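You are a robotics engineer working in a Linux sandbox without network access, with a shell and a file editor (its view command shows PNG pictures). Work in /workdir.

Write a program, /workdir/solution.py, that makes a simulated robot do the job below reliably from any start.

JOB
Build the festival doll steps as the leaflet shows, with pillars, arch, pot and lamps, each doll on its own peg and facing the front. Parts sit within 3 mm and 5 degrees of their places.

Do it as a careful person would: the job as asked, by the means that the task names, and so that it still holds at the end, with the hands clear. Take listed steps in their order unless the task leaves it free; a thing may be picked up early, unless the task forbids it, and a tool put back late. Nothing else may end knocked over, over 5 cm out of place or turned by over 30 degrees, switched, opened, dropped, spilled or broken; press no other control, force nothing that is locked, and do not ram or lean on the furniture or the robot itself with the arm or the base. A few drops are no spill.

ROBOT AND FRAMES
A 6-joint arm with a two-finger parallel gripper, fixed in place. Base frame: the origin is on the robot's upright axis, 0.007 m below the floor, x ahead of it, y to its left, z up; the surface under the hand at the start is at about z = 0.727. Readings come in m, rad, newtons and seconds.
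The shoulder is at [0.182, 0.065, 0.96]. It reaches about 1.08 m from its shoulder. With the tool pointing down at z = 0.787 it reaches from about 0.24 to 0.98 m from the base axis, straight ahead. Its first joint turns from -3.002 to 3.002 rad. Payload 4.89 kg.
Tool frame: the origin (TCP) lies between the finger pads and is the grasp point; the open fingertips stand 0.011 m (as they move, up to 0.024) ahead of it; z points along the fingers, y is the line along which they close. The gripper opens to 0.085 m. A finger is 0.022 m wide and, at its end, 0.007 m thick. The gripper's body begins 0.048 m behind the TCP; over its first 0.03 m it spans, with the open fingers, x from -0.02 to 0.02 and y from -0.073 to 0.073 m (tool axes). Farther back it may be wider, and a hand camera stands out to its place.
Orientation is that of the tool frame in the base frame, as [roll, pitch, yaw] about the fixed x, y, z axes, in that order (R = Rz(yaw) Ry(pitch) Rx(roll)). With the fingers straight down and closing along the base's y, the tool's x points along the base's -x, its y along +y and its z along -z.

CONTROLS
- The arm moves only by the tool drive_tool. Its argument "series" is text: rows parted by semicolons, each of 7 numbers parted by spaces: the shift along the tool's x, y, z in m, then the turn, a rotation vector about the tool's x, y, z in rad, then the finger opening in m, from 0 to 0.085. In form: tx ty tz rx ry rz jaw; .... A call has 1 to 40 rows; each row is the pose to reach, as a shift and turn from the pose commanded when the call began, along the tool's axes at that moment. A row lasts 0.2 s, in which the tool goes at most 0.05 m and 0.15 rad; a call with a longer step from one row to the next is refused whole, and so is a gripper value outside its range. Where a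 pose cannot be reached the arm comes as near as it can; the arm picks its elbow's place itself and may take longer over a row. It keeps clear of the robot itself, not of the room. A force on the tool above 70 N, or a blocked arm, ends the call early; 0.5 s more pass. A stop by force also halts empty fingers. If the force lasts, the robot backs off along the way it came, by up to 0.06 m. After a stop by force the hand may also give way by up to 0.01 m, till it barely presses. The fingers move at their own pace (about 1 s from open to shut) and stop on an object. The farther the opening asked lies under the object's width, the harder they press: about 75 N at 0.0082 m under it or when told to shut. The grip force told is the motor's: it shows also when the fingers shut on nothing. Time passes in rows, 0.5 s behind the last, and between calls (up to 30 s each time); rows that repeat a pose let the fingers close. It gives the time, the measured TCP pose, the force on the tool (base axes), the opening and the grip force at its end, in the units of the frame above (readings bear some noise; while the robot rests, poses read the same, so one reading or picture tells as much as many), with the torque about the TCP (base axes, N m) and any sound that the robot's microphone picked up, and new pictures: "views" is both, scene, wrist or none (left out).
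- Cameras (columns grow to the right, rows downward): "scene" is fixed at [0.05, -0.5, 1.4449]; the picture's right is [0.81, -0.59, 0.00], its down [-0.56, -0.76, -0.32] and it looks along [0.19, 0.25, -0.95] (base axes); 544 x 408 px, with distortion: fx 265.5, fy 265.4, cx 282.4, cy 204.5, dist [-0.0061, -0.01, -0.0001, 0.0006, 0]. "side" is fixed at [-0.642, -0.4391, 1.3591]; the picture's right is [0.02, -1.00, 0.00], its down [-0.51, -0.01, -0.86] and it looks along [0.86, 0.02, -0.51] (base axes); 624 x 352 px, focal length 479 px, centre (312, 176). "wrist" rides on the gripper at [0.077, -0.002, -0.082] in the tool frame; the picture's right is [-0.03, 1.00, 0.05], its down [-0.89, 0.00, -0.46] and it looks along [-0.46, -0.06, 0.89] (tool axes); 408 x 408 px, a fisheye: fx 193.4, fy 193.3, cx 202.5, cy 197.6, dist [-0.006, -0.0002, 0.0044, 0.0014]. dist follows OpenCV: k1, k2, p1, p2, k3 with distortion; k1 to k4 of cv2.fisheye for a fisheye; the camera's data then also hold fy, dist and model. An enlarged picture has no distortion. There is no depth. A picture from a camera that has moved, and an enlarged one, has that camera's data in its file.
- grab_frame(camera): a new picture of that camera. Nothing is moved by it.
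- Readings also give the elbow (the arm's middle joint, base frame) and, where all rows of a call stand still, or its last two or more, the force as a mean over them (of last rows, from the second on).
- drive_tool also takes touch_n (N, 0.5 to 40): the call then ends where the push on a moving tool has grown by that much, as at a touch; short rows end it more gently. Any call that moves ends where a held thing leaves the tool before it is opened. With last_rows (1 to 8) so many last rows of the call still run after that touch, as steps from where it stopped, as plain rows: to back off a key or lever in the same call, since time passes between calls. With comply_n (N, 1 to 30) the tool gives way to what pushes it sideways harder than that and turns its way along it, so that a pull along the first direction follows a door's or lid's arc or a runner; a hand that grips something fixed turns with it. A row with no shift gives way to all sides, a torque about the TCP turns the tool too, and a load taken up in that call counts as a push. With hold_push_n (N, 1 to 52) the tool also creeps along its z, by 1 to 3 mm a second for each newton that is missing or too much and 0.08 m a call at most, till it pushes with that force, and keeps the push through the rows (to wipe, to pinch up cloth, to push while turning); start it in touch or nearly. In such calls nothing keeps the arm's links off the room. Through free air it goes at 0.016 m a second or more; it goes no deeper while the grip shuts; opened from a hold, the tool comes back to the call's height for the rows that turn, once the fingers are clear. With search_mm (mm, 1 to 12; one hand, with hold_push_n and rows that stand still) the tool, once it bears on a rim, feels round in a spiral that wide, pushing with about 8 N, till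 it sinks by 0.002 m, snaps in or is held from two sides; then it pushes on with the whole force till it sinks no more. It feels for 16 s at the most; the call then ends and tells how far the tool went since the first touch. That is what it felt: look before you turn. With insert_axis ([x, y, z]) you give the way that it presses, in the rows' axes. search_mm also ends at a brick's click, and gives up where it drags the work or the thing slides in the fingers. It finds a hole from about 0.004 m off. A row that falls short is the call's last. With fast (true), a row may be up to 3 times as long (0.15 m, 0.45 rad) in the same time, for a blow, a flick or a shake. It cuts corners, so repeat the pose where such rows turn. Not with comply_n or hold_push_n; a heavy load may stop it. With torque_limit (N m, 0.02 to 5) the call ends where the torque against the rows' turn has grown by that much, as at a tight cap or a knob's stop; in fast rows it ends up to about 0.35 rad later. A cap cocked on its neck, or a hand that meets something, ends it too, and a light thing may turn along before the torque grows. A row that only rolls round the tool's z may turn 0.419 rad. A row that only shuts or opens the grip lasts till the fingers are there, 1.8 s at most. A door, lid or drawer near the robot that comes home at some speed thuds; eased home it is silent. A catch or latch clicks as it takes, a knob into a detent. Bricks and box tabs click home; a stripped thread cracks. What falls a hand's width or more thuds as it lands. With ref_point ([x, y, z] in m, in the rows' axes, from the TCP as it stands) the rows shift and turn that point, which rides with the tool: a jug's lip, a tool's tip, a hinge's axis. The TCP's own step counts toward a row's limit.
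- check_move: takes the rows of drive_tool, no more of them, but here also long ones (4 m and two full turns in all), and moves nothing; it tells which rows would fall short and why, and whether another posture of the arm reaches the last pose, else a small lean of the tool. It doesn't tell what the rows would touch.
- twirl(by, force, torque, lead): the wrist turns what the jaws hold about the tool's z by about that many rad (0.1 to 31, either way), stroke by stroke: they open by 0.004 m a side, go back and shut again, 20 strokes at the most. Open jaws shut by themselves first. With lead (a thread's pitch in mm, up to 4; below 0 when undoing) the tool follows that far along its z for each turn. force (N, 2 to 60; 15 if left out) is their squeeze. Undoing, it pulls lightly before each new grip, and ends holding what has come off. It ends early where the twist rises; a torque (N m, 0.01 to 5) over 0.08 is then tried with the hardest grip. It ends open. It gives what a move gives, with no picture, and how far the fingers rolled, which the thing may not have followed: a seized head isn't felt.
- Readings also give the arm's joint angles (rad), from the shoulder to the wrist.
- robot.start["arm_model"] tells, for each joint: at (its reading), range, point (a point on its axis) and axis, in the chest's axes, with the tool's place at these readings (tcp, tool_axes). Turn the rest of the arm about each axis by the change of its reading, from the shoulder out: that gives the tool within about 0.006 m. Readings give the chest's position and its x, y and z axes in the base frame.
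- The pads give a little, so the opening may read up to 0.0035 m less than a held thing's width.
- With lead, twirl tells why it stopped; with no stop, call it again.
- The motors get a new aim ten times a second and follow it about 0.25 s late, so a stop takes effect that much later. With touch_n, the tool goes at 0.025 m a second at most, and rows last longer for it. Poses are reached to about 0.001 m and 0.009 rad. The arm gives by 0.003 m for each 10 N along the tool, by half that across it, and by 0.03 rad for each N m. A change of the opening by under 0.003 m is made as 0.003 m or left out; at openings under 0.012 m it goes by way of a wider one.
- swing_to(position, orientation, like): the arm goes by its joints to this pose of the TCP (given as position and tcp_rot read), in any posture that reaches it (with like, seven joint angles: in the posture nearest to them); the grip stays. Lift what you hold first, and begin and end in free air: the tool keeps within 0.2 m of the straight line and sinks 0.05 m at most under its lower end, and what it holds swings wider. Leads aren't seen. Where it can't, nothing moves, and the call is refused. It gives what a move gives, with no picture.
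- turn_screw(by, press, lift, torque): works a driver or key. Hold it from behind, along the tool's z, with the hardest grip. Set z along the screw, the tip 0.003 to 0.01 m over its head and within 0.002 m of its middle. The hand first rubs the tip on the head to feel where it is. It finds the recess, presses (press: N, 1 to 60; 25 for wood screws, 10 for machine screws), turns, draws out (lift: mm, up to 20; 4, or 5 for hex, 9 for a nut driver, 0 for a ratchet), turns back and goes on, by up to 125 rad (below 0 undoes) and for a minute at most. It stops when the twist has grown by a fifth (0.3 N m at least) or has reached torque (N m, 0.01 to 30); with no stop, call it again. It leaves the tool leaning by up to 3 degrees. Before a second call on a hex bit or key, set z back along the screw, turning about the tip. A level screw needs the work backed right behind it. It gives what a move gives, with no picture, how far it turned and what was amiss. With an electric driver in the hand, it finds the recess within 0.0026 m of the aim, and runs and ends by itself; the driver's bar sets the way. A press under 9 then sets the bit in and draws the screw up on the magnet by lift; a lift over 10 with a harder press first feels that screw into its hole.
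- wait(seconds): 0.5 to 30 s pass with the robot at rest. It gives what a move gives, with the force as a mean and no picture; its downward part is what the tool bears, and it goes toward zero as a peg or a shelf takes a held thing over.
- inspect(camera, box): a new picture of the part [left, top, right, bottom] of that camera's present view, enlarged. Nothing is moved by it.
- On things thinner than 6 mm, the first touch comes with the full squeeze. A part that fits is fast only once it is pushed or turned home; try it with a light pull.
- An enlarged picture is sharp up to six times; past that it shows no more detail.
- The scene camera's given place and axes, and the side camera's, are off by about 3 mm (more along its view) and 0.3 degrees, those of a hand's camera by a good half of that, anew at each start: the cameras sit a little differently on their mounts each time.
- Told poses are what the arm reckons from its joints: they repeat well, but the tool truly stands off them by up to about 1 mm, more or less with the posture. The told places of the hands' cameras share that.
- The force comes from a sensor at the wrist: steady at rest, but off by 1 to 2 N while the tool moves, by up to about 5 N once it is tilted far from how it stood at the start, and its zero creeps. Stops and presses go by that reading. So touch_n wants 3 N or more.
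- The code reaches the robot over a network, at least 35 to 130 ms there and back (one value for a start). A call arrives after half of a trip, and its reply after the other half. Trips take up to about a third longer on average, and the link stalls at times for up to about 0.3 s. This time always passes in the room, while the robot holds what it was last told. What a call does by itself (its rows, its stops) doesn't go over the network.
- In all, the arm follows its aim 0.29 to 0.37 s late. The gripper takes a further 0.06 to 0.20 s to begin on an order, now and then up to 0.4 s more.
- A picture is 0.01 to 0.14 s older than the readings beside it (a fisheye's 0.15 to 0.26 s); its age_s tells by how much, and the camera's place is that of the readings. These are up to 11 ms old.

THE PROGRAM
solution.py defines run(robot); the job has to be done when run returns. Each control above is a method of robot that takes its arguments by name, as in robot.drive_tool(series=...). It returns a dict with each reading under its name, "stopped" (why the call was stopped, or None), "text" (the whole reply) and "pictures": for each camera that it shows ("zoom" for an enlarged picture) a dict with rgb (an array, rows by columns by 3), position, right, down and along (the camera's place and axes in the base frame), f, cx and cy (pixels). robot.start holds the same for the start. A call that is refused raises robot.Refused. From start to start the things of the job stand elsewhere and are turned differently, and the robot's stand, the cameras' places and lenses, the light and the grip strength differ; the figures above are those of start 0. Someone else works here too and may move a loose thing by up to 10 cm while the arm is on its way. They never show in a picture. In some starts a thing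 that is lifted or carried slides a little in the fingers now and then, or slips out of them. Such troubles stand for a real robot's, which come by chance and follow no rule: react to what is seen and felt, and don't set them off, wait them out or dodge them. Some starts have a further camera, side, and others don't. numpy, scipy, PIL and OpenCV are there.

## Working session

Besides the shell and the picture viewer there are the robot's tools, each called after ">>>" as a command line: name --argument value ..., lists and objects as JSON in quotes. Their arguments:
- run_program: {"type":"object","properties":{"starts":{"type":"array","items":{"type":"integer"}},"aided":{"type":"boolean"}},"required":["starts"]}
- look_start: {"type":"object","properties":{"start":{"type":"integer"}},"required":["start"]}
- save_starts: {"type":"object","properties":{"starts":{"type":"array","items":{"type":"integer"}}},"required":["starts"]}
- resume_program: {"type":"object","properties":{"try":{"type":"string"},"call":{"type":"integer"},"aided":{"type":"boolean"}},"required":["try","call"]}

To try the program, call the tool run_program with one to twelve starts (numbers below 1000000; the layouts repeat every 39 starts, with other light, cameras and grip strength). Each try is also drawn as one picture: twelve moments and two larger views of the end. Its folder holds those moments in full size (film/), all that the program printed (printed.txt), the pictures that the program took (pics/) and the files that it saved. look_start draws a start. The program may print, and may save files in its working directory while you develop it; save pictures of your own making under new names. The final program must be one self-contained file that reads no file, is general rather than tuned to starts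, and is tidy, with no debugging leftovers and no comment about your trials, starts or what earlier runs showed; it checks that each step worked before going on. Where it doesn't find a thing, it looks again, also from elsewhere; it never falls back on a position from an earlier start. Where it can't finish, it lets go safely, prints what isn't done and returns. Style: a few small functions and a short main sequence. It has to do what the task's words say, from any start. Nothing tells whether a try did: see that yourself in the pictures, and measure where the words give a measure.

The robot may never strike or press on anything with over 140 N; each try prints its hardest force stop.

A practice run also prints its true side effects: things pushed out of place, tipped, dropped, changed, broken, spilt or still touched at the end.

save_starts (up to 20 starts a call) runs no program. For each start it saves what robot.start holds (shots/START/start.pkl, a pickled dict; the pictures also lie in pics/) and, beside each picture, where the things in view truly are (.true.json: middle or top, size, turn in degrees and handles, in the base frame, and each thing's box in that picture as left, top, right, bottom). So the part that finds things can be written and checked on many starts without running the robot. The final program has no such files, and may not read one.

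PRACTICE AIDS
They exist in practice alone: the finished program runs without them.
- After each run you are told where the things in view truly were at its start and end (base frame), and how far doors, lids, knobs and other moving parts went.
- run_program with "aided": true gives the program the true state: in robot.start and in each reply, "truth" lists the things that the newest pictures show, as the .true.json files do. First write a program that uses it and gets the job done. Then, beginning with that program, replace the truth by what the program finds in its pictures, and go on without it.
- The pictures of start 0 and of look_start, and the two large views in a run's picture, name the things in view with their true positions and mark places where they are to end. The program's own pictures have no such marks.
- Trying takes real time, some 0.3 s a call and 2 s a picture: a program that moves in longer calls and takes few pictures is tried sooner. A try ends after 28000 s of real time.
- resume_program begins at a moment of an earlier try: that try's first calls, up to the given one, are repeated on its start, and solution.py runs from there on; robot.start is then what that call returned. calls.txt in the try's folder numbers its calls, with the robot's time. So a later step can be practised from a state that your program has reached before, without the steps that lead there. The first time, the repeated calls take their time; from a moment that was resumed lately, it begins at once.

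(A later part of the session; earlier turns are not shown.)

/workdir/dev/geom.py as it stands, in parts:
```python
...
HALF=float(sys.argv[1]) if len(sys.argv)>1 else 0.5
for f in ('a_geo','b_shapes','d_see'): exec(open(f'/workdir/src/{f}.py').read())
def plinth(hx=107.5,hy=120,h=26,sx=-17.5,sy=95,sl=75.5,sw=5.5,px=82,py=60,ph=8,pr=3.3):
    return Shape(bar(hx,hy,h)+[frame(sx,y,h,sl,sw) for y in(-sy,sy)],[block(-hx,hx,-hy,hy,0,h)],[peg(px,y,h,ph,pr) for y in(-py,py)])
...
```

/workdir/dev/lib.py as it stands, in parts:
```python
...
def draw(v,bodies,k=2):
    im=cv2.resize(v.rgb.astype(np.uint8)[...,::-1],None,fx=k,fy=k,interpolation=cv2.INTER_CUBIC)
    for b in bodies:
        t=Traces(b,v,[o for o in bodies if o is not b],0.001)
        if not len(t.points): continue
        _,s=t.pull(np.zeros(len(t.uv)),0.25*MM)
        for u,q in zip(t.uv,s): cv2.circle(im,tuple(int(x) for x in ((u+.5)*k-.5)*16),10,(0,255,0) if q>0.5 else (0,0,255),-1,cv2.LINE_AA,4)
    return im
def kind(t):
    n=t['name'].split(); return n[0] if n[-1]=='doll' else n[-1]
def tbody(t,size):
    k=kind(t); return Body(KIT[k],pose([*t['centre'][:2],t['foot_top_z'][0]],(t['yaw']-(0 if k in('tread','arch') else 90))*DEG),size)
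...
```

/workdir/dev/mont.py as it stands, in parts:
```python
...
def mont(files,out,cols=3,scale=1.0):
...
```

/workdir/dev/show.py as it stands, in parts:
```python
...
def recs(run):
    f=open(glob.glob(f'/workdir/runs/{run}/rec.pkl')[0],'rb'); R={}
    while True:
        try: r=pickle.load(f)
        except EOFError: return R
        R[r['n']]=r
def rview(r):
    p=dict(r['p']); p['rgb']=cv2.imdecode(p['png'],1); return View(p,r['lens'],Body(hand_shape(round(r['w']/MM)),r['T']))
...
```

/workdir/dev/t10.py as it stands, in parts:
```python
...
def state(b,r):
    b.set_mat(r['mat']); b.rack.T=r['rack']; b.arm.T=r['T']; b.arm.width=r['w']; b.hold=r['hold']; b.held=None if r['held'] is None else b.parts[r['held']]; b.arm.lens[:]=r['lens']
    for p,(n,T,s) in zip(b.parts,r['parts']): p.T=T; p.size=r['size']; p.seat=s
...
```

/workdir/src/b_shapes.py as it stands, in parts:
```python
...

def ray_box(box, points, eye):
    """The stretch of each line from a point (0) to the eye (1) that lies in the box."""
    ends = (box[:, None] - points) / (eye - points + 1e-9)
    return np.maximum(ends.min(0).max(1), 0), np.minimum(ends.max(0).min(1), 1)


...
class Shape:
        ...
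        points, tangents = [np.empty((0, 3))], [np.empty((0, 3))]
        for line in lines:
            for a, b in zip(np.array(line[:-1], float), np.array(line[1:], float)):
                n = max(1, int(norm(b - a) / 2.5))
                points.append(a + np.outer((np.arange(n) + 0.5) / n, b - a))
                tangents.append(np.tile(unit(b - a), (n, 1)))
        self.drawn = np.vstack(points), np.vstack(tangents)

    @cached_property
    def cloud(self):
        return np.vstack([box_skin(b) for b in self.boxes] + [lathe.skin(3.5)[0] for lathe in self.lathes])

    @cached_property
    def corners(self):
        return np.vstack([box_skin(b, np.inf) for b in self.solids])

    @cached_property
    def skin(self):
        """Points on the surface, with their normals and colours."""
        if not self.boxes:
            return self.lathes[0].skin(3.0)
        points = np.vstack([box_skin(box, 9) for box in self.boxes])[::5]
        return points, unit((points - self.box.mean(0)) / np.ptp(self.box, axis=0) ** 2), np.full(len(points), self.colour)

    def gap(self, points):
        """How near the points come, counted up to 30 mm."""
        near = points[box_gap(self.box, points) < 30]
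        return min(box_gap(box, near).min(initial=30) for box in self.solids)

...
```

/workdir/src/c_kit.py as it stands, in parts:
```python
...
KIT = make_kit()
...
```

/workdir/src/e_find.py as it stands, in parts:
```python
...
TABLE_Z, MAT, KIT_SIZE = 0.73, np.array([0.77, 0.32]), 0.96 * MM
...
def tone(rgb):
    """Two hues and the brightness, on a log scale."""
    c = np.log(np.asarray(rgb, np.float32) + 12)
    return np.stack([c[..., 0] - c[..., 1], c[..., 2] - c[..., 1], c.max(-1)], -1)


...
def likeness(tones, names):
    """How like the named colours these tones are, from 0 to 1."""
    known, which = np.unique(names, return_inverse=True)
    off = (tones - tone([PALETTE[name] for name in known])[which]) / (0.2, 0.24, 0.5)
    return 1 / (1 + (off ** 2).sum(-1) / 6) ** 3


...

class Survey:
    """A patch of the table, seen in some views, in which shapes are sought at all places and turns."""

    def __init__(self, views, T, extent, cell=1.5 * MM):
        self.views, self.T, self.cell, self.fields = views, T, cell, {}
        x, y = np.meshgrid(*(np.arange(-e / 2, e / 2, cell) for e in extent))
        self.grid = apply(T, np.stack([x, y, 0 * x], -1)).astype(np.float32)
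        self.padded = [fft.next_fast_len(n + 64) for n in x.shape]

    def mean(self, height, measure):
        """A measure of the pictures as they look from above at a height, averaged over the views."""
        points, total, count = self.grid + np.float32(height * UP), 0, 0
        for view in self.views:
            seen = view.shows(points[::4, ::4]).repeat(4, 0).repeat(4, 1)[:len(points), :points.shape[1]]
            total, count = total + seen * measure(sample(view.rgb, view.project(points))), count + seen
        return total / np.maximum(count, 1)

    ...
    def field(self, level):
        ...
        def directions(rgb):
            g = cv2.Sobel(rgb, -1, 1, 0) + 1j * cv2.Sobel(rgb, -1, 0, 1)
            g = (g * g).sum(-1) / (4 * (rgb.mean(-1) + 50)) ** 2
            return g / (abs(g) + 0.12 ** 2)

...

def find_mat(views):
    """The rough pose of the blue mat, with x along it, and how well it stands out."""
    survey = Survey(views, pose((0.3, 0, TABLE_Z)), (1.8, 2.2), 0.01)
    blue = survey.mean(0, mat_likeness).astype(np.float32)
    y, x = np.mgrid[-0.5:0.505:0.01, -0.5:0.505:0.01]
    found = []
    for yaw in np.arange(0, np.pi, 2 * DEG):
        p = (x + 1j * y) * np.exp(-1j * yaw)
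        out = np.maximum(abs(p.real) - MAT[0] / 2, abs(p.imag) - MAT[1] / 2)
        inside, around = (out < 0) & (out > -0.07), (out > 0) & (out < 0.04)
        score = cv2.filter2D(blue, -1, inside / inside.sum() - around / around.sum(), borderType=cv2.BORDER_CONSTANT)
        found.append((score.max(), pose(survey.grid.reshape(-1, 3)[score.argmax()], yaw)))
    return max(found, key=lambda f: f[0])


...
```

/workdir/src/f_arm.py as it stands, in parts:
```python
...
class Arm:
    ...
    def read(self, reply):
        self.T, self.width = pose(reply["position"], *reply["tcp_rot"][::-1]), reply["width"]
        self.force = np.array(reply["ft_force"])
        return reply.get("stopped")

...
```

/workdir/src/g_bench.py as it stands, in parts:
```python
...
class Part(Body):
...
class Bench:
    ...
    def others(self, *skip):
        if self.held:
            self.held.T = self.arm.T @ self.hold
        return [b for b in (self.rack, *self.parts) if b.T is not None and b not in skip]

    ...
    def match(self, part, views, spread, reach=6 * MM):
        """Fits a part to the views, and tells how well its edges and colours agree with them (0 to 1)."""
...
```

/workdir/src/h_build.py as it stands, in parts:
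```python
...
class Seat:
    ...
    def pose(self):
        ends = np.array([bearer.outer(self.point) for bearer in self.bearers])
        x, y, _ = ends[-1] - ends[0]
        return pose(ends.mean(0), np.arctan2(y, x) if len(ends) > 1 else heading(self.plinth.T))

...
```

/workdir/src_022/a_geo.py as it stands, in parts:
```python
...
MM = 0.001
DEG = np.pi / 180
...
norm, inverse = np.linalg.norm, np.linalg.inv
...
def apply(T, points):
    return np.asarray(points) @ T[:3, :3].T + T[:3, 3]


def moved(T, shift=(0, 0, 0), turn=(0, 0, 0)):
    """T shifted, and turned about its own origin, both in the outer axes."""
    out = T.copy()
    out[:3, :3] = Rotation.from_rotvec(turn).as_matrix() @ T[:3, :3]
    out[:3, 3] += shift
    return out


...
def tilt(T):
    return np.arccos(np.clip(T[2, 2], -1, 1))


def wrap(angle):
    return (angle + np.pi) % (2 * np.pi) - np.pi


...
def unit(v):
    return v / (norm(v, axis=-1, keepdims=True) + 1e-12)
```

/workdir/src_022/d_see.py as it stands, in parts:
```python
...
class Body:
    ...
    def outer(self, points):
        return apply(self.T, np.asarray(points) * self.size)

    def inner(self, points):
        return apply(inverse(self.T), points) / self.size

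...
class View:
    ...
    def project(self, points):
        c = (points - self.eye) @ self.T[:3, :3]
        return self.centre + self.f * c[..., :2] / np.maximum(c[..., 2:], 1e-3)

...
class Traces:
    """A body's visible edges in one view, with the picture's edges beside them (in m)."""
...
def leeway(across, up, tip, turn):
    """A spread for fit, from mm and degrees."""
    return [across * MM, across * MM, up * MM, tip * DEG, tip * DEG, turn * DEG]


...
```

```bash
cd /workdir && ls dev runs | head -150 | tr '\n' ' '; echo; cat dev/ed.py dev/t10.py dev/t11.py dev/sum.py dev/show.py py; ls runs/027_129*
```

```text
dev: base.py ed.py err.py face.py fset.pkl fset.py geom.py hook.py layouts.pkl lib.py mont.py moves.py ortho0.py p1.py p2.py p3.py show.py slides.py sum.py t1.py t10.py t11.py t2.py t3.py t4.py t5.py t6.py t7.py t8.py t9.py tune.py util.py  runs: 003_start1 004_start1 005_start15 005_start2 005_start23 005_start30 005_start38 005_start40 006_start16 007_start16 008_start16 009_start0 009_start12 009_start17 009_start22 009_start3 009_start35 009_start5 009_start9 010_start3 011_start0 012_start0 012_start17 012_start19 012_start3 012_start31 012_start9 013_start9 014_start9 015_start9 016_start9 017_start16 017_start9 018_start16 018_start9 019_start0 019_start1 019_start16 019_start17 019_start35 019_start9 020_start35 021_start35 022_start100 022_start111 022_start41 022_start44 022_start48 022_start58 022_start64 022_start67 022_start74 022_start75 022_start85 022_start91 023_start41 024_start75 025_start58 026_start58 027_start121 027_start123 027_start125 027_start127 027_start128 027_start129 027_start131 027_start132 027_start135 027_start137 027_start138 027_start48 
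def sub(f,a,b):
    f='/workdir/src/'+f+'.py' if '/' not in f else f
    s=open(f).read(); assert s.count(a)==1,(f,a,s.count(a)); open(f,'w').write(s.replace(a,b,1))
def span(f,a,b,new):
    f='/workdir/src/'+f+'.py' if '/' not in f else f
    s=open(f).read(); i=s.index(a); j=s.index(b,i) if b else len(s); open(f,'w').write(s[:i]+new+s[j:])
# offline: replay routes between the recorded view poses, and the scan, under the elbow rule
from dev.show import *
class Rb:
    def check_move(s,series): return {}
def mk(n):
    r=Rb(); r.start=pickle.load(open(f'shots/{n%39}/start.pkl','rb')); return Bench(r)
def state(b,r):
    b.set_mat(r['mat']); b.rack.T=r['rack']; b.arm.T=r['T']; b.arm.width=r['w']; b.hold=r['hold']; b.held=None if r['held'] is None else b.parts[r['held']]; b.arm.lens[:]=r['lens']
    for p,(n,T,s) in zip(b.parts,r['parts']): p.T=T; p.size=r['size']; p.seat=s
if __name__=='__main__':
  L=pickle.load(open('dev/layouts.pkl','rb'))
  for n,(M,tr) in L.items():
    b=mk(n); b.set_mat(M); out=[]
    def go(*g,**k): b.arm.T=g[-1]
    def look(p):
        d=wrap(heading(b.arm.T)-heading(M)-np.pi/2)/DEG; e=(b.arm.T@b.arm.mount)[:3,3]; m=norm(e-p.mean(0))
        if abs(d)>1 or m>.4: out.append('%d/%.2f'%(round(d),m))
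    b.arm.go=go; b.arm.look=look
    try: b.scan()
    except Trouble as t: out.append(str(t))
    if out: print(n,*out,end=' | ')
  for s in (41,75,67):
    R=recs(f'022_start{s}'); b=mk(s); t=time.time(); bad=[]; rows=0
    for n in range(17,max(R)):
        if R[n+1]['by'].startswith('measure') and R[n]['by'].startswith('measure'): continue
        state(b,R[n+1]); b.arm.T=R[n]['T']
        if b.elbow_room(R[n+1]['T'])<0.01 or b.elbow_room(R[n]['T'])<0.01: bad.append('(%d)'%n); continue
        r=b.route(R[n+1]['T'])
        if r is None: bad.append((n,R[n+1]['by']))
        else: rows+=len(b.arm.rows(r))
    print('\n',s,bad,'%.0f s'%(time.time()-t),rows)
from dev.fset import *
from multiprocessing import Pool
WB=float(sys.argv[2])
def one(D):
    b=bench(D); V=[rview(r) for r in D['views'] if 'scan' in r['by']]; L=[]; m=b.match; t=time.time()
    if WB:
        pts=b.plinth.outer(b.plinth.shape.skin[0]); c=np.median(np.vstack([sample(v.rgb,v.project(pts[v.shows(pts,[b.plinth])])) for v in V]),0)
        for v in V: v.rgb*=(np.float32(PALETTE['wood'])/c)**WB
    def match(p,*a):
        s=m(p,*a); L.append((p,s,len(a)>2)); return s
    b.match=match; b.find_standing(V); t=time.time()-t
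    qc=lambda p:(p.name,fit(p,V,leeway(1,1,0,1),3*MM,b.others(p)),m(p,V,leeway(1,1,0,1),3*MM))
    mid=lambda p:p.outer(p.shape.box.mean(0)); P=[p for p in b.parts[1:] if p.T is not None]; C=np.array([mid(q) for q in P])
    wrong=[p.name for p in P if len(D['ref'].get(p.name,[]))==COUNTS.get(p.name,1) and min(norm(mid(p)-x) for x in D['ref'][p.name])>.005]
    return D['run'],[qc(p) for p in P],[qc(p) for p,s,sec in L if not sec and s>.04 and norm(C-mid(p),axis=1).min()>.02 and m(p,V,leeway(4,1,0,2),3*MM)>0],wrong,[p.name for p in b.parts if p.T is None],t
if __name__=='__main__':
    S=pickle.load(open(sys.argv[1],'rb'))
    with Pool(2) as p: O=p.map(one,S)
    print([(o[0],o[3],o[4]) for o in O if o[3] or o[4]],'%.0fs'%np.mean([o[5] for o in O]))
    for box in (0,1):
        for nm,f in (('q',lambda q,c:q),('match',lambda q,c:c)):
            g=lambda k:sorted((round(float(f(q,c)),2),n) for o in O for n,q,c in o[k] if bool(KIT[n].boxes)==box)
            print(box,nm,'true',*['%.2f%s'%x for x in g(1)[:5]],'| false',*['%.2f%s'%x for x in g(2)[::-1][:5]])
import sys,re,glob
for d in sys.argv[1:]:
  for f in sorted(glob.glob(f'/workdir/runs/{d}/log.txt')):
    out=[]
    for l in open(f):
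        t=l.split()
        if 'PICK' in l: out.append('\n'*0+'| %s %s%s'%(t[0].split('/')[0],t[2],'' if t[3]=='bring' else '('+t[3]+')'))
        elif 'insert from' in l: m=re.search(r'first (\S+) to \[\S+ \S+ (\S+)\]',l); out.append('.' if float(m[1])<2 else m[1]+'>'+m[2])
        elif ' feel ' in l: out.append('FEEL-'+t[2])
        elif 'NOT SEATED' in l: out.append('NOT'+l.split('NOT SEATED')[1].strip('\n').replace(t[3],''))
        elif 'TROUBLE' in l: out.append('TROUBLE@'+t[0].split('/')[0]+':'+' '.join(t[2:-1])[:90])
        elif '! drive' in l and "{'stops so far" not in l and 'as much as was asked' not in l: out.append('!'+l.split('! drive_tool')[1][:110].strip())
        elif ' hold ' in l:
            m=re.search(r'final q(\S+) \[(.*?)\] \[(.*?)\]',l); a=[abs(float(x)) for x in (m[2]+' '+m[3]).split()]
            if max(a)>2.5: out.append('slid[%s][%s]'%(m[2],m[3]))
    print('==',f.split('/')[-2],' '.join(out))
from dev.lib import *
def recs(run):
    f=open(glob.glob(f'/workdir/runs/{run}/rec.pkl')[0],'rb'); R={}
    while True:
        try: r=pickle.load(f)
        except EOFError: return R
        R[r['n']]=r
def rview(r):
    p=dict(r['p']); p['rgb']=cv2.imdecode(p['png'],1); return View(p,r['lens'],Body(hand_shape(round(r['w']/MM)),r['T']))
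def rparts(r):
    return [Part(n,T,r['size']) for n,T,_ in r['parts']]
def rothers(r,P,*skip):
    return [b for b in [Body(RACK,r['rack'])]+P if b.T is not None and b not in skip]
if __name__=='__main__':
    R=recs(sys.argv[1]); ims=[]
    for a in sys.argv[2:]:
        n=int(a.rstrip('rn')); r=R[n]; v=rview(r); st=R.get(n+1,r) if a.endswith('n') else r
        im=draw(v,[] if a.endswith('r') else rothers(st,rparts(st)),1)
        cv2.putText(im,'%d %s'%(n,r['by']),(3,12),0,.4,(0,255,255)); ims.append(im)
    mont(ims,'/workdir/v/a.png',min(4,len(ims)))
#!/bin/sh
cd /workdir; PYTHONPATH=/workdir:$PYTHONPATH exec python3 "$@"ls: cannot access 'runs/027_129*': No such file or directory
```

View /workdir/start0/pics/000_scene.png

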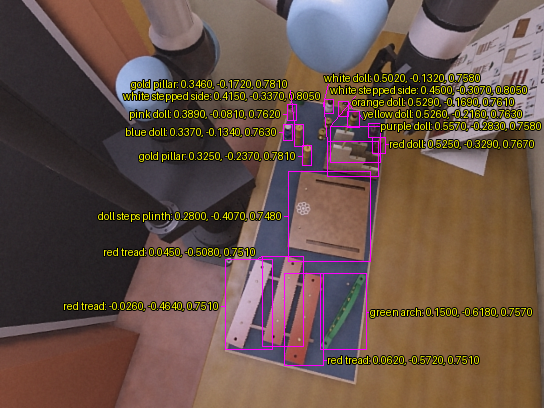

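```bash
cd /workdir && cat dev/lib.py dev/fset.py dev/moves.py dev/slides.py; ls runs/027_start129; python3 dev/sum.py '027_start129' '027_start137' '027_start132'
```

```text
from dev.util import mont,pickle,json,rect
import sys,glob,time
for f in sorted(glob.glob('/workdir/src/*.py')): exec(compile(open(f).read(),f,'exec'))
def mkview(d,lens=None,w=85):
    T=np.eye(4);T[:3,:3]=d['tR'];T[:3,3]=d['tp']
    return View(d,lens,Body(hand_shape(w),T))
def draw(v,bodies,k=2):
    im=cv2.resize(v.rgb.astype(np.uint8)[...,::-1],None,fx=k,fy=k,interpolation=cv2.INTER_CUBIC)
    for b in bodies:
        t=Traces(b,v,[o for o in bodies if o is not b],0.001)
        if not len(t.points): continue
        _,s=t.pull(np.zeros(len(t.uv)),0.25*MM)
        for u,q in zip(t.uv,s): cv2.circle(im,tuple(int(x) for x in ((u+.5)*k-.5)*16),10,(0,255,0) if q>0.5 else (0,0,255),-1,cv2.LINE_AA,4)
    return im
def kind(t):
    n=t['name'].split(); return n[0] if n[-1]=='doll' else n[-1]
def tbody(t,size):
    k=kind(t); return Body(KIT[k],pose([*t['centre'][:2],t['foot_top_z'][0]],(t['yaw']-(0 if k in('tread','arch') else 90))*DEG),size)
def load9(s,run='009'):
    S=pickle.load(open(f'runs/{run}_start{s}/data.pkl','rb'))
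    S['t']=json.load(open(f'shots/{s}/pics/000_scene.true.json'))['things']
    S['V']=lambda tag,lens:[View(p,lens,Body(hand_shape(w/MM),T)) for g,p,T,w in S['pics'] if g in tag]
    return S
class R: pass
def bench9(s,run='012'):
    S=load9(s,run); r=R(); r.start=S['start']; b=Bench(r); b.arm.lens[:]=S['lens']; b.plinth.T=S['P']; b.set_mat(S['mat2'])
    for p in b.parts: p.size=S['size']
    return S,b
from dev.t10 import *
def dataset(run):
    R=recs(run); r=R[17]; s=int(run.split('start')[1]); ref={}
    for q in R.values():
        if q['n']<=10:
            for t in q['truth']:
                k=kind(t); ref.setdefault(k,[])
                if all(norm(np.subtract(t['centre'],c))>.01 for c in ref[k]): ref[k].append(np.array(t['centre']))
    for n,q in R.items():
        if q['held'] is not None and R[n-1]['held'] is None:
            k,T,_=R[n-1]['parts'][q['held']]
            if len(ref.setdefault(k,[]))<COUNTS.get(k,1): ref[k].append(apply(T,KIT[k].box.mean(0)*r['size']))
    return dict(s=s,run=run,views=[dict(R[n],lens=r['lens']) for n in range(3,17)],mat=r['mat'],size=r['size'],P=r['parts'][0][1],lens=r['lens'],ref=ref,parts=r['parts'],rack=r['rack'])
def bench(D):
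    b=mk(D['s']); b.set_mat(D['mat']); b.plinth.T=D['P']; b.arm.lens[:]=D['lens']
    for p in b.parts: p.size=D['size']
    return b
if __name__=='__main__':
    S=[dataset(d[5:]) for d in sorted(glob.glob('runs/02[27]_*'))]; pickle.dump(S,open('dev/fset.pkl','wb'))
    np.set_printoptions(precision=2,suppress=True); C={}
    for D in S:
        P=[p for p in rparts(D) if p.T is not None]
        for p in P:
            if p.shape.boxes and min(norm(p.outer(p.shape.box.mean(0))-c) for c in D['ref'][p.name])<.006:
                pts=p.outer(p.shape.cloud[::5]); rgb=np.vstack([sample(v.rgb,v.project(pts[v.shows(pts,P)])) for v in map(rview,D['views'][:8])])
                C.setdefault(p.name,[]).append(np.r_[np.median(rgb,0),np.median(tone(rgb),0),np.subtract(*np.percentile(tone(rgb),[75,25],0))])
    for k,c in C.items(): c=np.array(c); print(k,np.median(c,0),'min',c.min(0)[3:6],'max',c.max(0)[3:6])
from dev.show import *
# loose things whose true place changed while not handled; and finder errors
for run in sys.argv[1:]:
  for d in sorted(glob.glob('runs/'+run)):
    R=recs(d[5:]); out=[]; seen=set(); first={}
    for n,r in R.items():
        if r['held'] is not None: seen.add(r['parts'][r['held']][0])
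        for t in r['truth'] or []:
            k=kind(t)
            if n<=10: first.setdefault(k,[]).append(t['centre'])
            elif k not in seen and k in first:
                dd=min(norm(np.subtract(t['centre'],c)) for c in first[k])
                if dd>.005: out.append('%s moved %.0fmm v%d call%d %s'%(k,dd/MM,n,r['call'],r['by'])); seen.add(k)
    r=R[17]; bad=[(nm,None if T is None else round(min([norm(t['centre']-apply(T,KIT[nm].box.mean(0)*r['size']))/MM for q in R.values() if q['n']<17 for t in q['truth'] if kind(t)==nm],default=0))) for nm,T,s in r['parts']]
    print(d[5:],out,[b for b in bad if b[1] is None or b[1]>3],r['by'])
from dev.show import *
np.set_printoptions(precision=0,suppress=True)
for run in sys.argv[1:]:
  for d in sorted(glob.glob('runs/'+run)):
    R=recs(d[5:]); out=[]; H=None; N=0
    for n,r in R.items():
        if r['held'] is None: H=None; continue
        name,T,_=r['parts'][r['held']]; c=KIT[name].box.mean(0)*r['size']
        if H is None: H=apply(r['hold'],c); N+=1; k=0
        k+=1
        ts=sorted([t for t in r['truth'] or [] if kind(t)==name],key=lambda t:norm(t['centre']-apply(r['T'],H)))
        if ts:
            h=apply(inverse(r['T']),ts[0]['centre'])
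            if 2.6*MM<norm(h-H)<.06: out.append('v%d/%d %s%s t%s'%(n,k,name,r['T'][:3,:3]@(h-H)/MM@pose(yaw=heading(r['T']))[:3,:3],ts[0]['tilt'])); H=h
    if out: print(d[5:],N,'picks',*out)
calls.txt
film
film.png
log.txt
pics
printed.txt
rec.pkl
solution.py
== 027_start129 | 50 side . | 82 side . | 115 tread slid[-0.2 0.1 4.6][0.1 -0.2 0.1] . | 145 tread slid[-0.5 0.2 5.1][0.1 -0.0 -0.1] . | 176 tread !{'stopped': 'stopped in row 10: the held thing left the tool; the commanded pose is now the measured one', 's TROUBLE@186:the part slipped out of the fingers TROUBLE@193:the tread is not where it was TROUBLE@225:the tread is not where it was TROUBLE@257:the tread is not where it was | 294 tread TROUBLE@297:something has been moved TROUBLE@329:the tread is not where it was TROUBLE@361:the tread is not where it was TROUBLE@393:the tread is not where it was TROUBLE@425:the tread is not where it was TROUBLE@457:the tread is not where it was TROUBLE@461:the tread could not be set in its place
== 027_start137 | 50 side . | 85 side slid[-1.0 -0.7 4.3][0.1 0.2 -0.1] . | 118 tread . | 151 tread !{'stopped': 'stopped in row 9: the held thing left the tool; the commanded pose is now the measured one', 'st TROUBLE@160:the part slipped out of the fingers TROUBLE@167:the tread is not where it was TROUBLE@199:the tread is not where it was TROUBLE@231:the tread is not where it was TROUBLE@263:the tread is not where it was TROUBLE@295:the tread is not where it was TROUBLE@327:the tread is not where it was TROUBLE@359:the tread is not where it was TROUBLE@391:the tread is not where it was TROUBLE@423:the tread is not where it was TROUBLE@427:the tread could not be set in its place
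== 027_start132 | 50 side . | 82 side 3.7>-0.4 | 113 tread slid[-0.1 -0.3 3.9][-0.1 0.1 0.1] !{'stopped': 'stopped in row 12: the force on the tool passed its limit at 164 N (the readings are from after 6.8>6.7 slid[-0.1 0.0 6.6][0.0 -0.1 0.2] | 147 tread slid[-0.8 0.1 4.5][-0.1 0.5 -0.4] . | 179 tread . | 211 pot slid[0.1 0.4 -4.8][-0.1 0.2 -0.0] . | 241 red . | 273 green . | 307 pillar . | 339 pillar . | 372 arch . | 403 pink . | 434 blue . | 467 yellow . | 498 orange . | 530 white . | 564 purple . | 596 lamp . | 627 lamp .
```

```bash
cd /workdir && ./py dev/moves.py '022*' '027*' '019*' 2>&1 | cut -c1-220; grep -h "left the tool" -B3 runs/0*/log.txt | grep -E "PICK" | cut -c1-60; grep -l "left the tool" runs/0*/log.txt | tr '\n' ' '
```

```text
022_start100 [] [] watch<examine
022_start111 [] [] watch<examine
022_start41 [] [] watch<examine
022_start44 [] [] watch<examine
022_start48 [] [] watch<examine
022_start58 [] [] watch<examine
022_start64 [] [('purple', 4)] watch<examine
022_start67 [] [] watch<examine
022_start74 [] [] watch<examine
022_start75 [] [] watch<examine
022_start85 [] [] watch<examine
022_start91 ['pink moved 88mm v101 call431 watch<examine'] [] watch<examine
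027_start121 [] [] watch<examine
027_start123 [] [] watch<examine
027_start125 [] [] watch<examine
027_start127 [] [('side', 230), ('lamp', None), ('blue', None), ('purple', None)] watch<examine
027_start128 [] [('side', 243), ('pillar', 21)] watch<examine
027_start129 [] [('purple', 5)] watch<examine
027_start131 ['orange moved 76mm v73 call291 measure_hold<measure_hold'] [('purple', 579)] watch<examine
027_start132 [] [] watch<examine
027_start135 [] [] watch<examine
027_start137 [] [] watch<examine
027_start138 ['purple moved 160mm v137 call600 watch<examine'] [] watch<examine
027_start48 ['side moved 81mm v20 call69 watch<scan'] [('side', 251), ('pillar', None)] watch<examine
019_start0 [] [] watch<examine
019_start1 [] [] watch<examine
019_start16 [] [] watch<examine
019_start17 ['blue moved 48mm v98 call482 watch<examine'] [] watch<examine
019_start35 [] [] watch<examine
019_start9 [] [] watch<examine
83/148 PICK side put yaw 90 lean -0 [-47 0 106] room 30.0
176/305 PICK tread bring yaw -180 lean -0 [0 -0 23] room 10.
151/245 PICK tread bring yaw -180 lean -0 [0 -0 24] room 10.
584/923 PICK purple bring yaw 0 lean 15 [4 0 42] room 16.9
50/97 PICK side bring yaw 90 lean -0 [-47 0 106] room 30.0
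runs/022_start48/log.txt runs/027_start129/log.txt runs/027_start137/log.txt runs/027_start138/log.txt runs/027_start48/log.txt 
```

```bash
cd /workdir && grep -h "PICK tread" runs/02[27]*/log.txt | awk '{print $8,$9,$10,$11,$13}' | sort -k5 -n | head -24 | tr '\n' '|'; cat > dev/t12.py <<'E'
from dev.t10 import *
L=pickle.load(open('dev/layouts.pkl','rb'))
print(type(L[0][1]), L[0][1][0] if isinstance(L[0][1],list) else L[0][1].keys())
for n,(M,tr) in L.items():
    B=[tbody(t,KIT_SIZE) for t in tr if kind(t) in('tread','arch')]
    o=[]
    for b in B:
        if b.shape is KIT['tread']:
            g=[]
            for s in(-1,1):
                pts=b.outer([(x,s*24,9) for x in (-11,0,11)]); g.append(min([c.shape.gap(c.inner(pts)) for c in B if c is not b],default=30))
            o.append('%d/%d'%tuple(g))
    print(n,*o,end=' | ')
E
./py dev/t12.py
```

```text
-0 [0 -0 26] 0.7|-0 [0 0 24] 1.1|10 [-2 -0 28] 1.2|-0 [0 -0 26] 1.3|40 [-7 -0 25] 2.3|-0 [0 -0 26] 3.0|30 [-25 -0 26] 3.7|-0 [0 -0 24] 3.8|-0 [0 -0 23] 4.2|-0 [-19 -0 24] 5.3|30 [-25 -0 28] 5.4|-0 [0 -0 23] 5.6|-0 [0 -0 24] 6.0|-0 [0 -0 24] 6.1|10 [-2 -0 28] 6.6|-0 [0 -0 24] 6.9|20 [-4 -0 26] 7.5|10 [-22 -0 25] 7.7|20 [-4 -0 26] 7.8|-0 [0 -0 24] 8.1|20 [-4 -0 26] 8.6|-0 [0 -0 24] 8.8|30 [-6 -0 26] 9.0|-0 [0 -0 24] 9.1|<class 'list'> {'name': 'doll steps plinth', 'centre': [0.28, -0.407, 0.748], 'size': [0.223, 0.2, 0.024], 'yaw': -137.0, 'tilt': 0, 'foot_top_z': [0.735, 0.76], 'box': [104, 16, 275, 162]}
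0 0/0 0/0 0/0 0/0 0/0 0/0 0/0 0/0 0/0 | 1 0/0 0/0 0/0 0/0 0/0 0/0 0/0 0/0 0/0 | 2 0/0 0/0 0/0 0/0 0/0 0/0 0/0 0/0 0/0 | 3 0/0 0/0 0/0 0/0 0/0 0/0 0/0 0/0 0/0 | 4 0/0 0/0 0/0 0/0 0/0 0/0 0/0 0/0 0/0 | 5 0/0 0/0 0/0 0/0 0/0 0/0 0/0 0/0 0/0 | 6 0/0 0/0 0/0 0/0 0/0 0/0 0/0 0/0 0/0 | 7 0/0 0/0 0/0 0/0 0/0 0/0 0/0 0/0 0/0 | 8 0/0 0/0 0/0 0/0 0/0 0/0 0/0 0/0 0/0 | 9 0/0 0/0 0/0 0/0 0/0 0/0 0/0 0/0 0/0 | 10 0/0 0/0 0/0 0/0 0/0 0/0 0/0 0/0 0/0 | 11 0/0 0/0 0/0 0/0 0/0 0/0 0/0 0/0 0/0 | 12 0/0 0/0 0/0 0/0 0/0 0/0 0/0 0/0 0/0 | 13 0/0 0/0 0/0 0/0 0/0 0/0 0/0 0/0 0/0 | 14 0/0 0/0 0/0 0/0 0/0 0/0 0/0 0/0 0/0 | 15 0/0 0/0 0/0 0/0 0/0 0/0 0/0 0/0 0/0 | 16 0/0 0/0 0/0 0/0 0/0 0/0 0/0 0/0 0/0 | 17 0/0 0/0 0/0 0/0 0/0 0/0 0/0 0/0 0/0 | 18 0/0 0/0 0/0 0/0 0/0 0/0 0/0 0/0 0/0 | 19 0/0 0/0 0/0 0/0 0/0 0/0 0/0 0/0 0/0 | 20 0/0 0/0 0/0 0/0 0/0 0/0 0/0 0/0 0/0 | 21 0/0 0/0 0/0 0/0 0/0 0/0 0/0 0/0 0/0 | 22 0/0 0/0 0/0 0/0 0/0 0/0 0/0 0/0 0/0 | 23 0/0 0/0 0/0 0/0 0/0 0/0 0/0 0/0 0/0 | 24 0/0 0/0 0/0 0/0 0/0 0/0 0/0 0/0 0/0 | 25 0/0 0/0 0/0 0/0 0/0 0/0 0/0 0/0 0/0 | 26 0/0 0/0 0/0 0/0 0/0 0/0 0/0 0/0 0/0 | 27 0/0 0/0 0/0 0/0 0/0 0/0 0/0 0/0 0/0 | 28 0/0 0/0 0/0 0/0 0/0 0/0 0/0 0/0 0/0 | 29 0/0 0/0 0/0 0/0 0/0 0/0 0/0 0/0 0/0 | 30 0/0 0/0 0/0 0/0 0/0 0/0 0/0 0/0 0/0 | 31 0/0 0/0 0/0 0/0 0/0 0/0 0/0 0/0 0/0 | 32 0/0 0/0 0/0 0/0 0/0 0/0 0/0 0/0 0/0 | 33 0/0 0/0 0/0 0/0 0/0 0/0 0/0 0/0 0/0 | 34 0/0 0/0 0/0 0/0 0/0 0/0 0/0 0/0 0/0 | 35 0/0 0/0 0/0 0/0 0/0 0/0 0/0 0/0 0/0 | 36 0/0 0/0 0/0 0/0 0/0 0/0 0/0 0/0 0/0 | 37 0/0 0/0 0/0 0/0 0/0 0/0 0/0 0/0 0/0 | 38 0/0 0/0 0/0 0/0 0/0 0/0 0/0 0/0 0/0 | 
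```

```bash
cd /workdir && sed -i "s/B=\[tbody(t,KIT_SIZE) for t in tr if kind(t) in('tread','arch')\]/B=[tbody(t,KIT_SIZE) for t in {tuple(t['centre']):t for t in tr}.values() if kind(t) in('tread','arch')]/; /^print(type/d" dev/t12.py && ./py dev/t12.py
```

```text
0 30/30 15/30 30/15 | 1 30/27 30/30 30/30 | 2 21/30 30/21 30/30 | 3 16/30 30/18 30/30 | 4 28/30 20/28 20/30 | 5 30/30 30/30 30/30 | 6 30/30 30/30 30/30 | 7 25/30 30/25 30/30 | 8 30/21 24/21 30/24 | 9 30/30 29/29 30/22 | 10 27/30 27/16 30/15 | 11 30/30 30/30 30/30 | 12 26/30 30/27 30/30 | 13 24/30 17/24 30/17 | 14 30/30 13/30 30/13 | 15 30/30 30/30 30/30 | 16 30/30 30/30 30/30 | 17 30/30 22/22 30/22 | 18 25/30 30/30 30/30 | 19 30/30 30/30 30/30 | 20 30/30 27/30 25/30 | 21 30/30 30/30 30/30 | 22 30/30 28/30 30/28 | 23 30/30 21/20 30/19 | 24 16/30 30/16 30/30 | 25 25/30 25/30 30/26 | 26 30/30 30/30 30/30 | 27 20/30 27/19 28/30 | 28 24/30 25/19 20/30 | 29 30/30 23/30 23/30 | 30 21/30 30/21 30/30 | 31 30/30 30/30 30/30 | 32 30/30 22/30 30/23 | 33 30/30 19/30 30/19 | 34 17/30 25/16 30/25 | 35 30/30 22/30 30/22 | 36 30/30 27/30 30/28 | 37 15/30 30/16 30/30 | 38 30/30 27/30 30/28 | 
```

```bash
cd /workdir && cat > /tmp/e1.py <<'E'
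from dev.ed import *
sub('b_shapes','''    def gap(self, points):''','''    @cached_property
    def aspects(self):
        """For each of SIGHTS, the two ends of some short bits of the edges that show from there."""
        bits = []
        for sight in SIGHTS:
            points, tangents = self.edges(self.box.mean(0) + 400 * sight)
            k = np.linspace(0, len(points) - 1, 40).astype(int)
            bits.append(np.vstack([points[k], points[k] + tangents[k]]))
        return np.array(bits)

    def gap(self, points):''')
sub('b_shapes','''def ray_box(''','''SIGHTS = Rotation.create_group("I").apply(unit(np.array([[0.1, 0.2, 1]])))


def ray_box(''')
sub('e_find','''def find_mat(''','''class Clues:
    """What in one view may belong to a lost body: its colour, and the edges that no known thing accounts for."""

    def __init__(self, body, view, others):
        edges = cv2.Canny(np.uint8(110 * np.log1p(view.rgb / 30)), 20, 40, L2gradient=True)
        for known in others:
            for uv in Traces(known, view, [b for b in others if b is not known], MM).uv.round().astype(int):
                cv2.circle(edges, uv.tolist(), 2, 0, -1)
        slant = np.angle(-squared_slopes(view.rgb))
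        gaps = [cv2.distanceTransform(np.uint8((edges == 0) | (abs(wrap(slant - k * np.pi / 4)) > 0.7)), cv2.DIST_L2, 3)
                for k in range(8)]
        self.view, self.gaps = view, np.pad(gaps, ((0, 0), (1, 1), (1, 1)), constant_values=99)
        self.colour = np.pad(cv2.blur(likeness(tone(view.rgb), [body.shape.colour]), (7, 7)), 1)
        skin, _, names = body.shape.skin
        spots, middle = skin[names == body.shape.colour], body.shape.box.mean(0)
        self.spots = (spots[::len(spots) // 11] - middle) * 0.8 * body.size
        self.bits = (body.shape.aspects - middle) * body.size

    def rate(self, R, middles, blur):
        """How well the body would fit at each of many turns and places."""
        sight = (((self.view.eye - middles)[:, None] @ R)[:, 0] @ SIGHTS.T).argmax(1)
        points = np.hstack([self.bits[sight], np.broadcast_to(self.spots, (len(R), *self.spots.shape))])
        uv = self.view.project(points @ R.transpose(0, 2, 1) + middles[:, None])
        du, dv = np.moveaxis(uv[:, 40:80] - uv[:, :40], -1, 0)
        u, v = np.moveaxis(np.clip(uv + 1.5, 0, np.array(self.colour.shape[::-1]) - 1).astype(int), -1, 0)
        gaps = self.gaps[np.round(np.arctan2(dv, du) * 8 / np.pi).astype(int) % 8, v[:, :40], u[:, :40]]
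        return (1 / (1 + (gaps / blur) ** 2)).mean(1) * (0.2 + self.colour[v[:, 80:], u[:, 80:]].mean(1))


def hunt(body, views, others, centre, radius, count=64000):
    """The likeliest poses of a body that may lie anyhow near the centre: chance poses, bettered and thinned out."""
    rng, clues = np.random.default_rng(), [Clues(body, view, others) for view in views]
    middle, (x, y, z) = body.shape.box.mean(0), np.ptp(body.shape.box, axis=0) * body.size / 2

    def rate(R, middles, blur):
        return np.concatenate([sum(c.rate(R[k:k + 1000], middles[k:k + 1000], blur) for c in clues)
                               for k in range(0, len(R), 1000)])

    R = Rotation.random(count, rng).as_matrix()
    height = (R[:, 2] @ (middle - body.shape.corners).T).max(1) * body.size
    low = np.argsort(height)[(count * rng.random(count) ** 3).astype(int)]
    R, middles = R[low], centre + rng.uniform(-radius, radius, (count, 3)) * (1, 1, 0)
    middles[:, 2] += height[low] + 0.14 * rng.random(count) ** 4
    for keep, blur in ((2000, 10), (1000, 7), (500, 5), (250, 3), (120, 2), (60, 2)):
        scores = rate(R, middles, blur)
        best = np.argsort(-scores)[:keep]
        R, middles, scores = R[best], middles[best], scores[best]
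        for _ in range(25):
            shift, turn = rng.normal(size=(2, keep, 3)) * rng.random((2, keep, 1)) * blur * MM
            new = R @ Rotation.from_rotvec(1.5 * turn / np.hypot((y, x, x), (z, z, y))).as_matrix(), middles + shift
            tried = rate(*new, blur)
            better = tried > scores
            R[better], middles[better], scores[better] = new[0][better], new[1][better], tried[better]
    found = []
    for k in np.argsort(-scores):
        if all(norm(middles[k] - middles[j]) > 0.01 or norm(R[k] - R[j]) > 0.4 for j in found):
            found.append(k)
    return [moved(pose(middles[k]), turn=Rotation.from_matrix(R[k]).as_rotvec()) @ pose(-middle * body.size)
            for k in found[:8]]


def find_mat(''')
sub('e_find','''            g = cv2.Sobel(rgb, -1, 1, 0) + 1j * cv2.Sobel(rgb, -1, 0, 1)
            g = (g * g).sum(-1) / (4''','''            g = squared_slopes(rgb) / (4''')
sub('e_find','''class Survey:''','''def squared_slopes(rgb):
    """The picture's slopes as complex numbers, squared so that an edge counts alike whichever side is lighter."""
    return ((cv2.Sobel(rgb, -1, 1, 0) + 1j * cv2.Sobel(rgb, -1, 0, 1)) ** 2).sum(-1)


class Survey:''')
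E
./py /tmp/e1.py && cat > dev/t13.py <<'E'
from dev.t10 import *
ims=[]
for run,name in (('022_start48','side'),('027_start48','side'),('027_start129','tread'),('027_start137','tread')):
    R=recs(run); log=open(f'runs/{run}/log.txt').read(); call=int([l for l in log.split('\n') if 'left the tool' in l][0].split('/')[0])
    N=[n for n,r in R.items() if r['call']>call and 'scan' in r['by']][:8]; n0=max(n for n,r in R.items() if r['call']<call)
    b=mk(int(run.split('start')[1])); state(b,R[n0]); part=min((p for p in b.parts if p.name==name and p.T is not None),key=lambda p:norm((p.T-R[n0]['T'])[:2,3])); part.T=None
    V=[rview(R[n]) for n in N]; V=[V[k] for k in (1,2,5,6)]
    t=time.time(); G=hunt(part,V,b.others(),b.plinth.T[:3,3],0.2); t=time.time()-t
    P=[Part(name,T,part.size) for T in G]; S=[b.match(p,V,leeway(4,4,4,4)) for p in P]; p=P[np.argmax(S)]
    print(run,'%.0fs'%t,np.round(S,2),p.outer(p.shape.box.mean(0)).round(3),round(tilt(p.T)/DEG),{(tuple(t['centre']),t['tilt']) for n in N for t in R[n]['truth'] if kind(t)==name})
    ims+=[draw(v,[p],1) for v in V[:3]]
mont(ims,'v/a.png',3)
E
./py dev/t13.py
```

```text
Traceback (most recent call last):
  File "/workdir/dev/t13.py", line 7, in <module>
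    V=[rview(R[n]) for n in N]; V=[V[k] for k in (1,2,5,6)]
                                   ~^^^
IndexError: list index out of range
```

View /workdir/v/a.png

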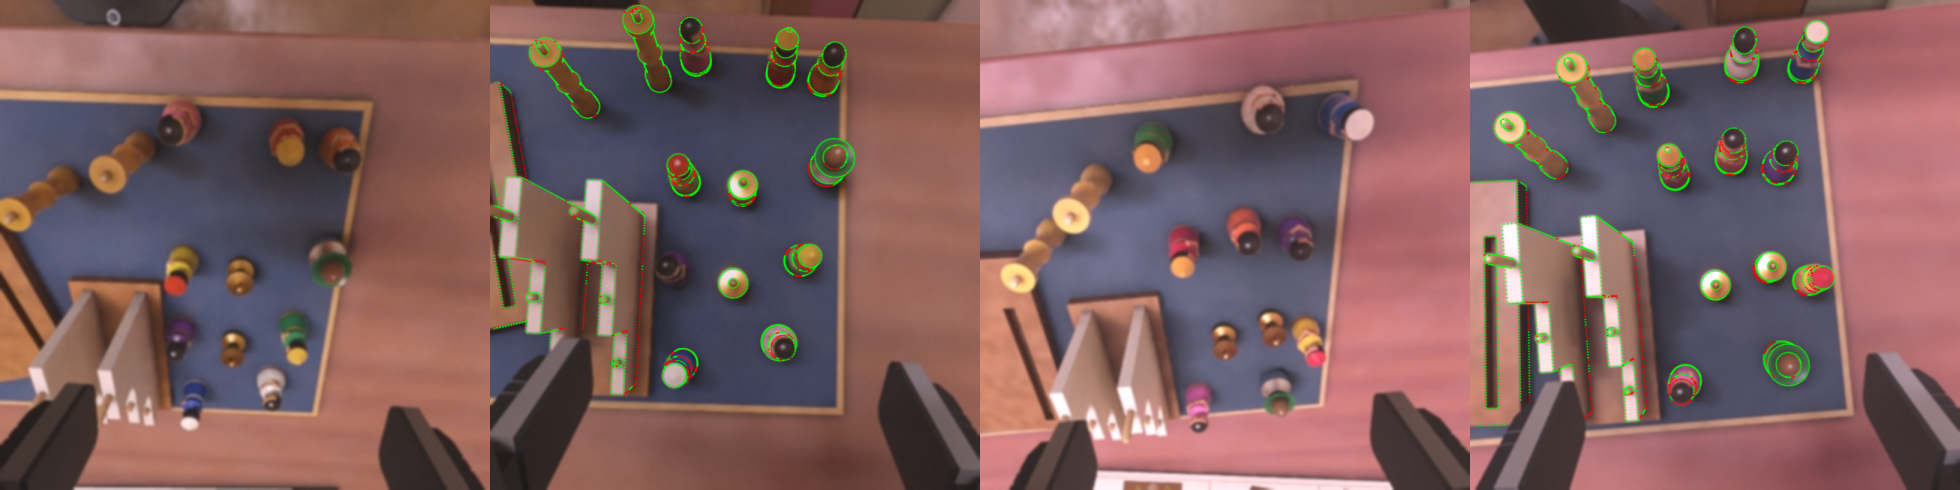

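```bash
cd /workdir && sed -i "s/('022_start48','side'),//" dev/t13.py && ./py dev/t13.py
```

```text
027_start48 5s [0.27 0.04 0.   0.05 0.05 0.   0.04 0.05] [ 0.563 -0.331  0.744] 85 {((0.619, -0.231, 0.791), 7), ((0.563, -0.332, 0.744), 85)}
027_start129 5s [0.27 0.26 0.26 0.26 0.1  0.17 0.17 0.15] [ 0.291 -0.431  0.788] 23 {((0.366, -0.307, 0.793), 0), ((0.291, -0.431, 0.788), 23), ((0.406, -0.336, 0.832), 0)}
027_start137 5s [0.25 0.25 0.25 0.25 0.08 0.06 0.08 0.08] [ 0.195 -0.502  0.781] 23 {((0.194, -0.503, 0.781), 23), ((0.307, -0.418, 0.785), 0), ((0.031, -0.471, 0.746), 0)}
```

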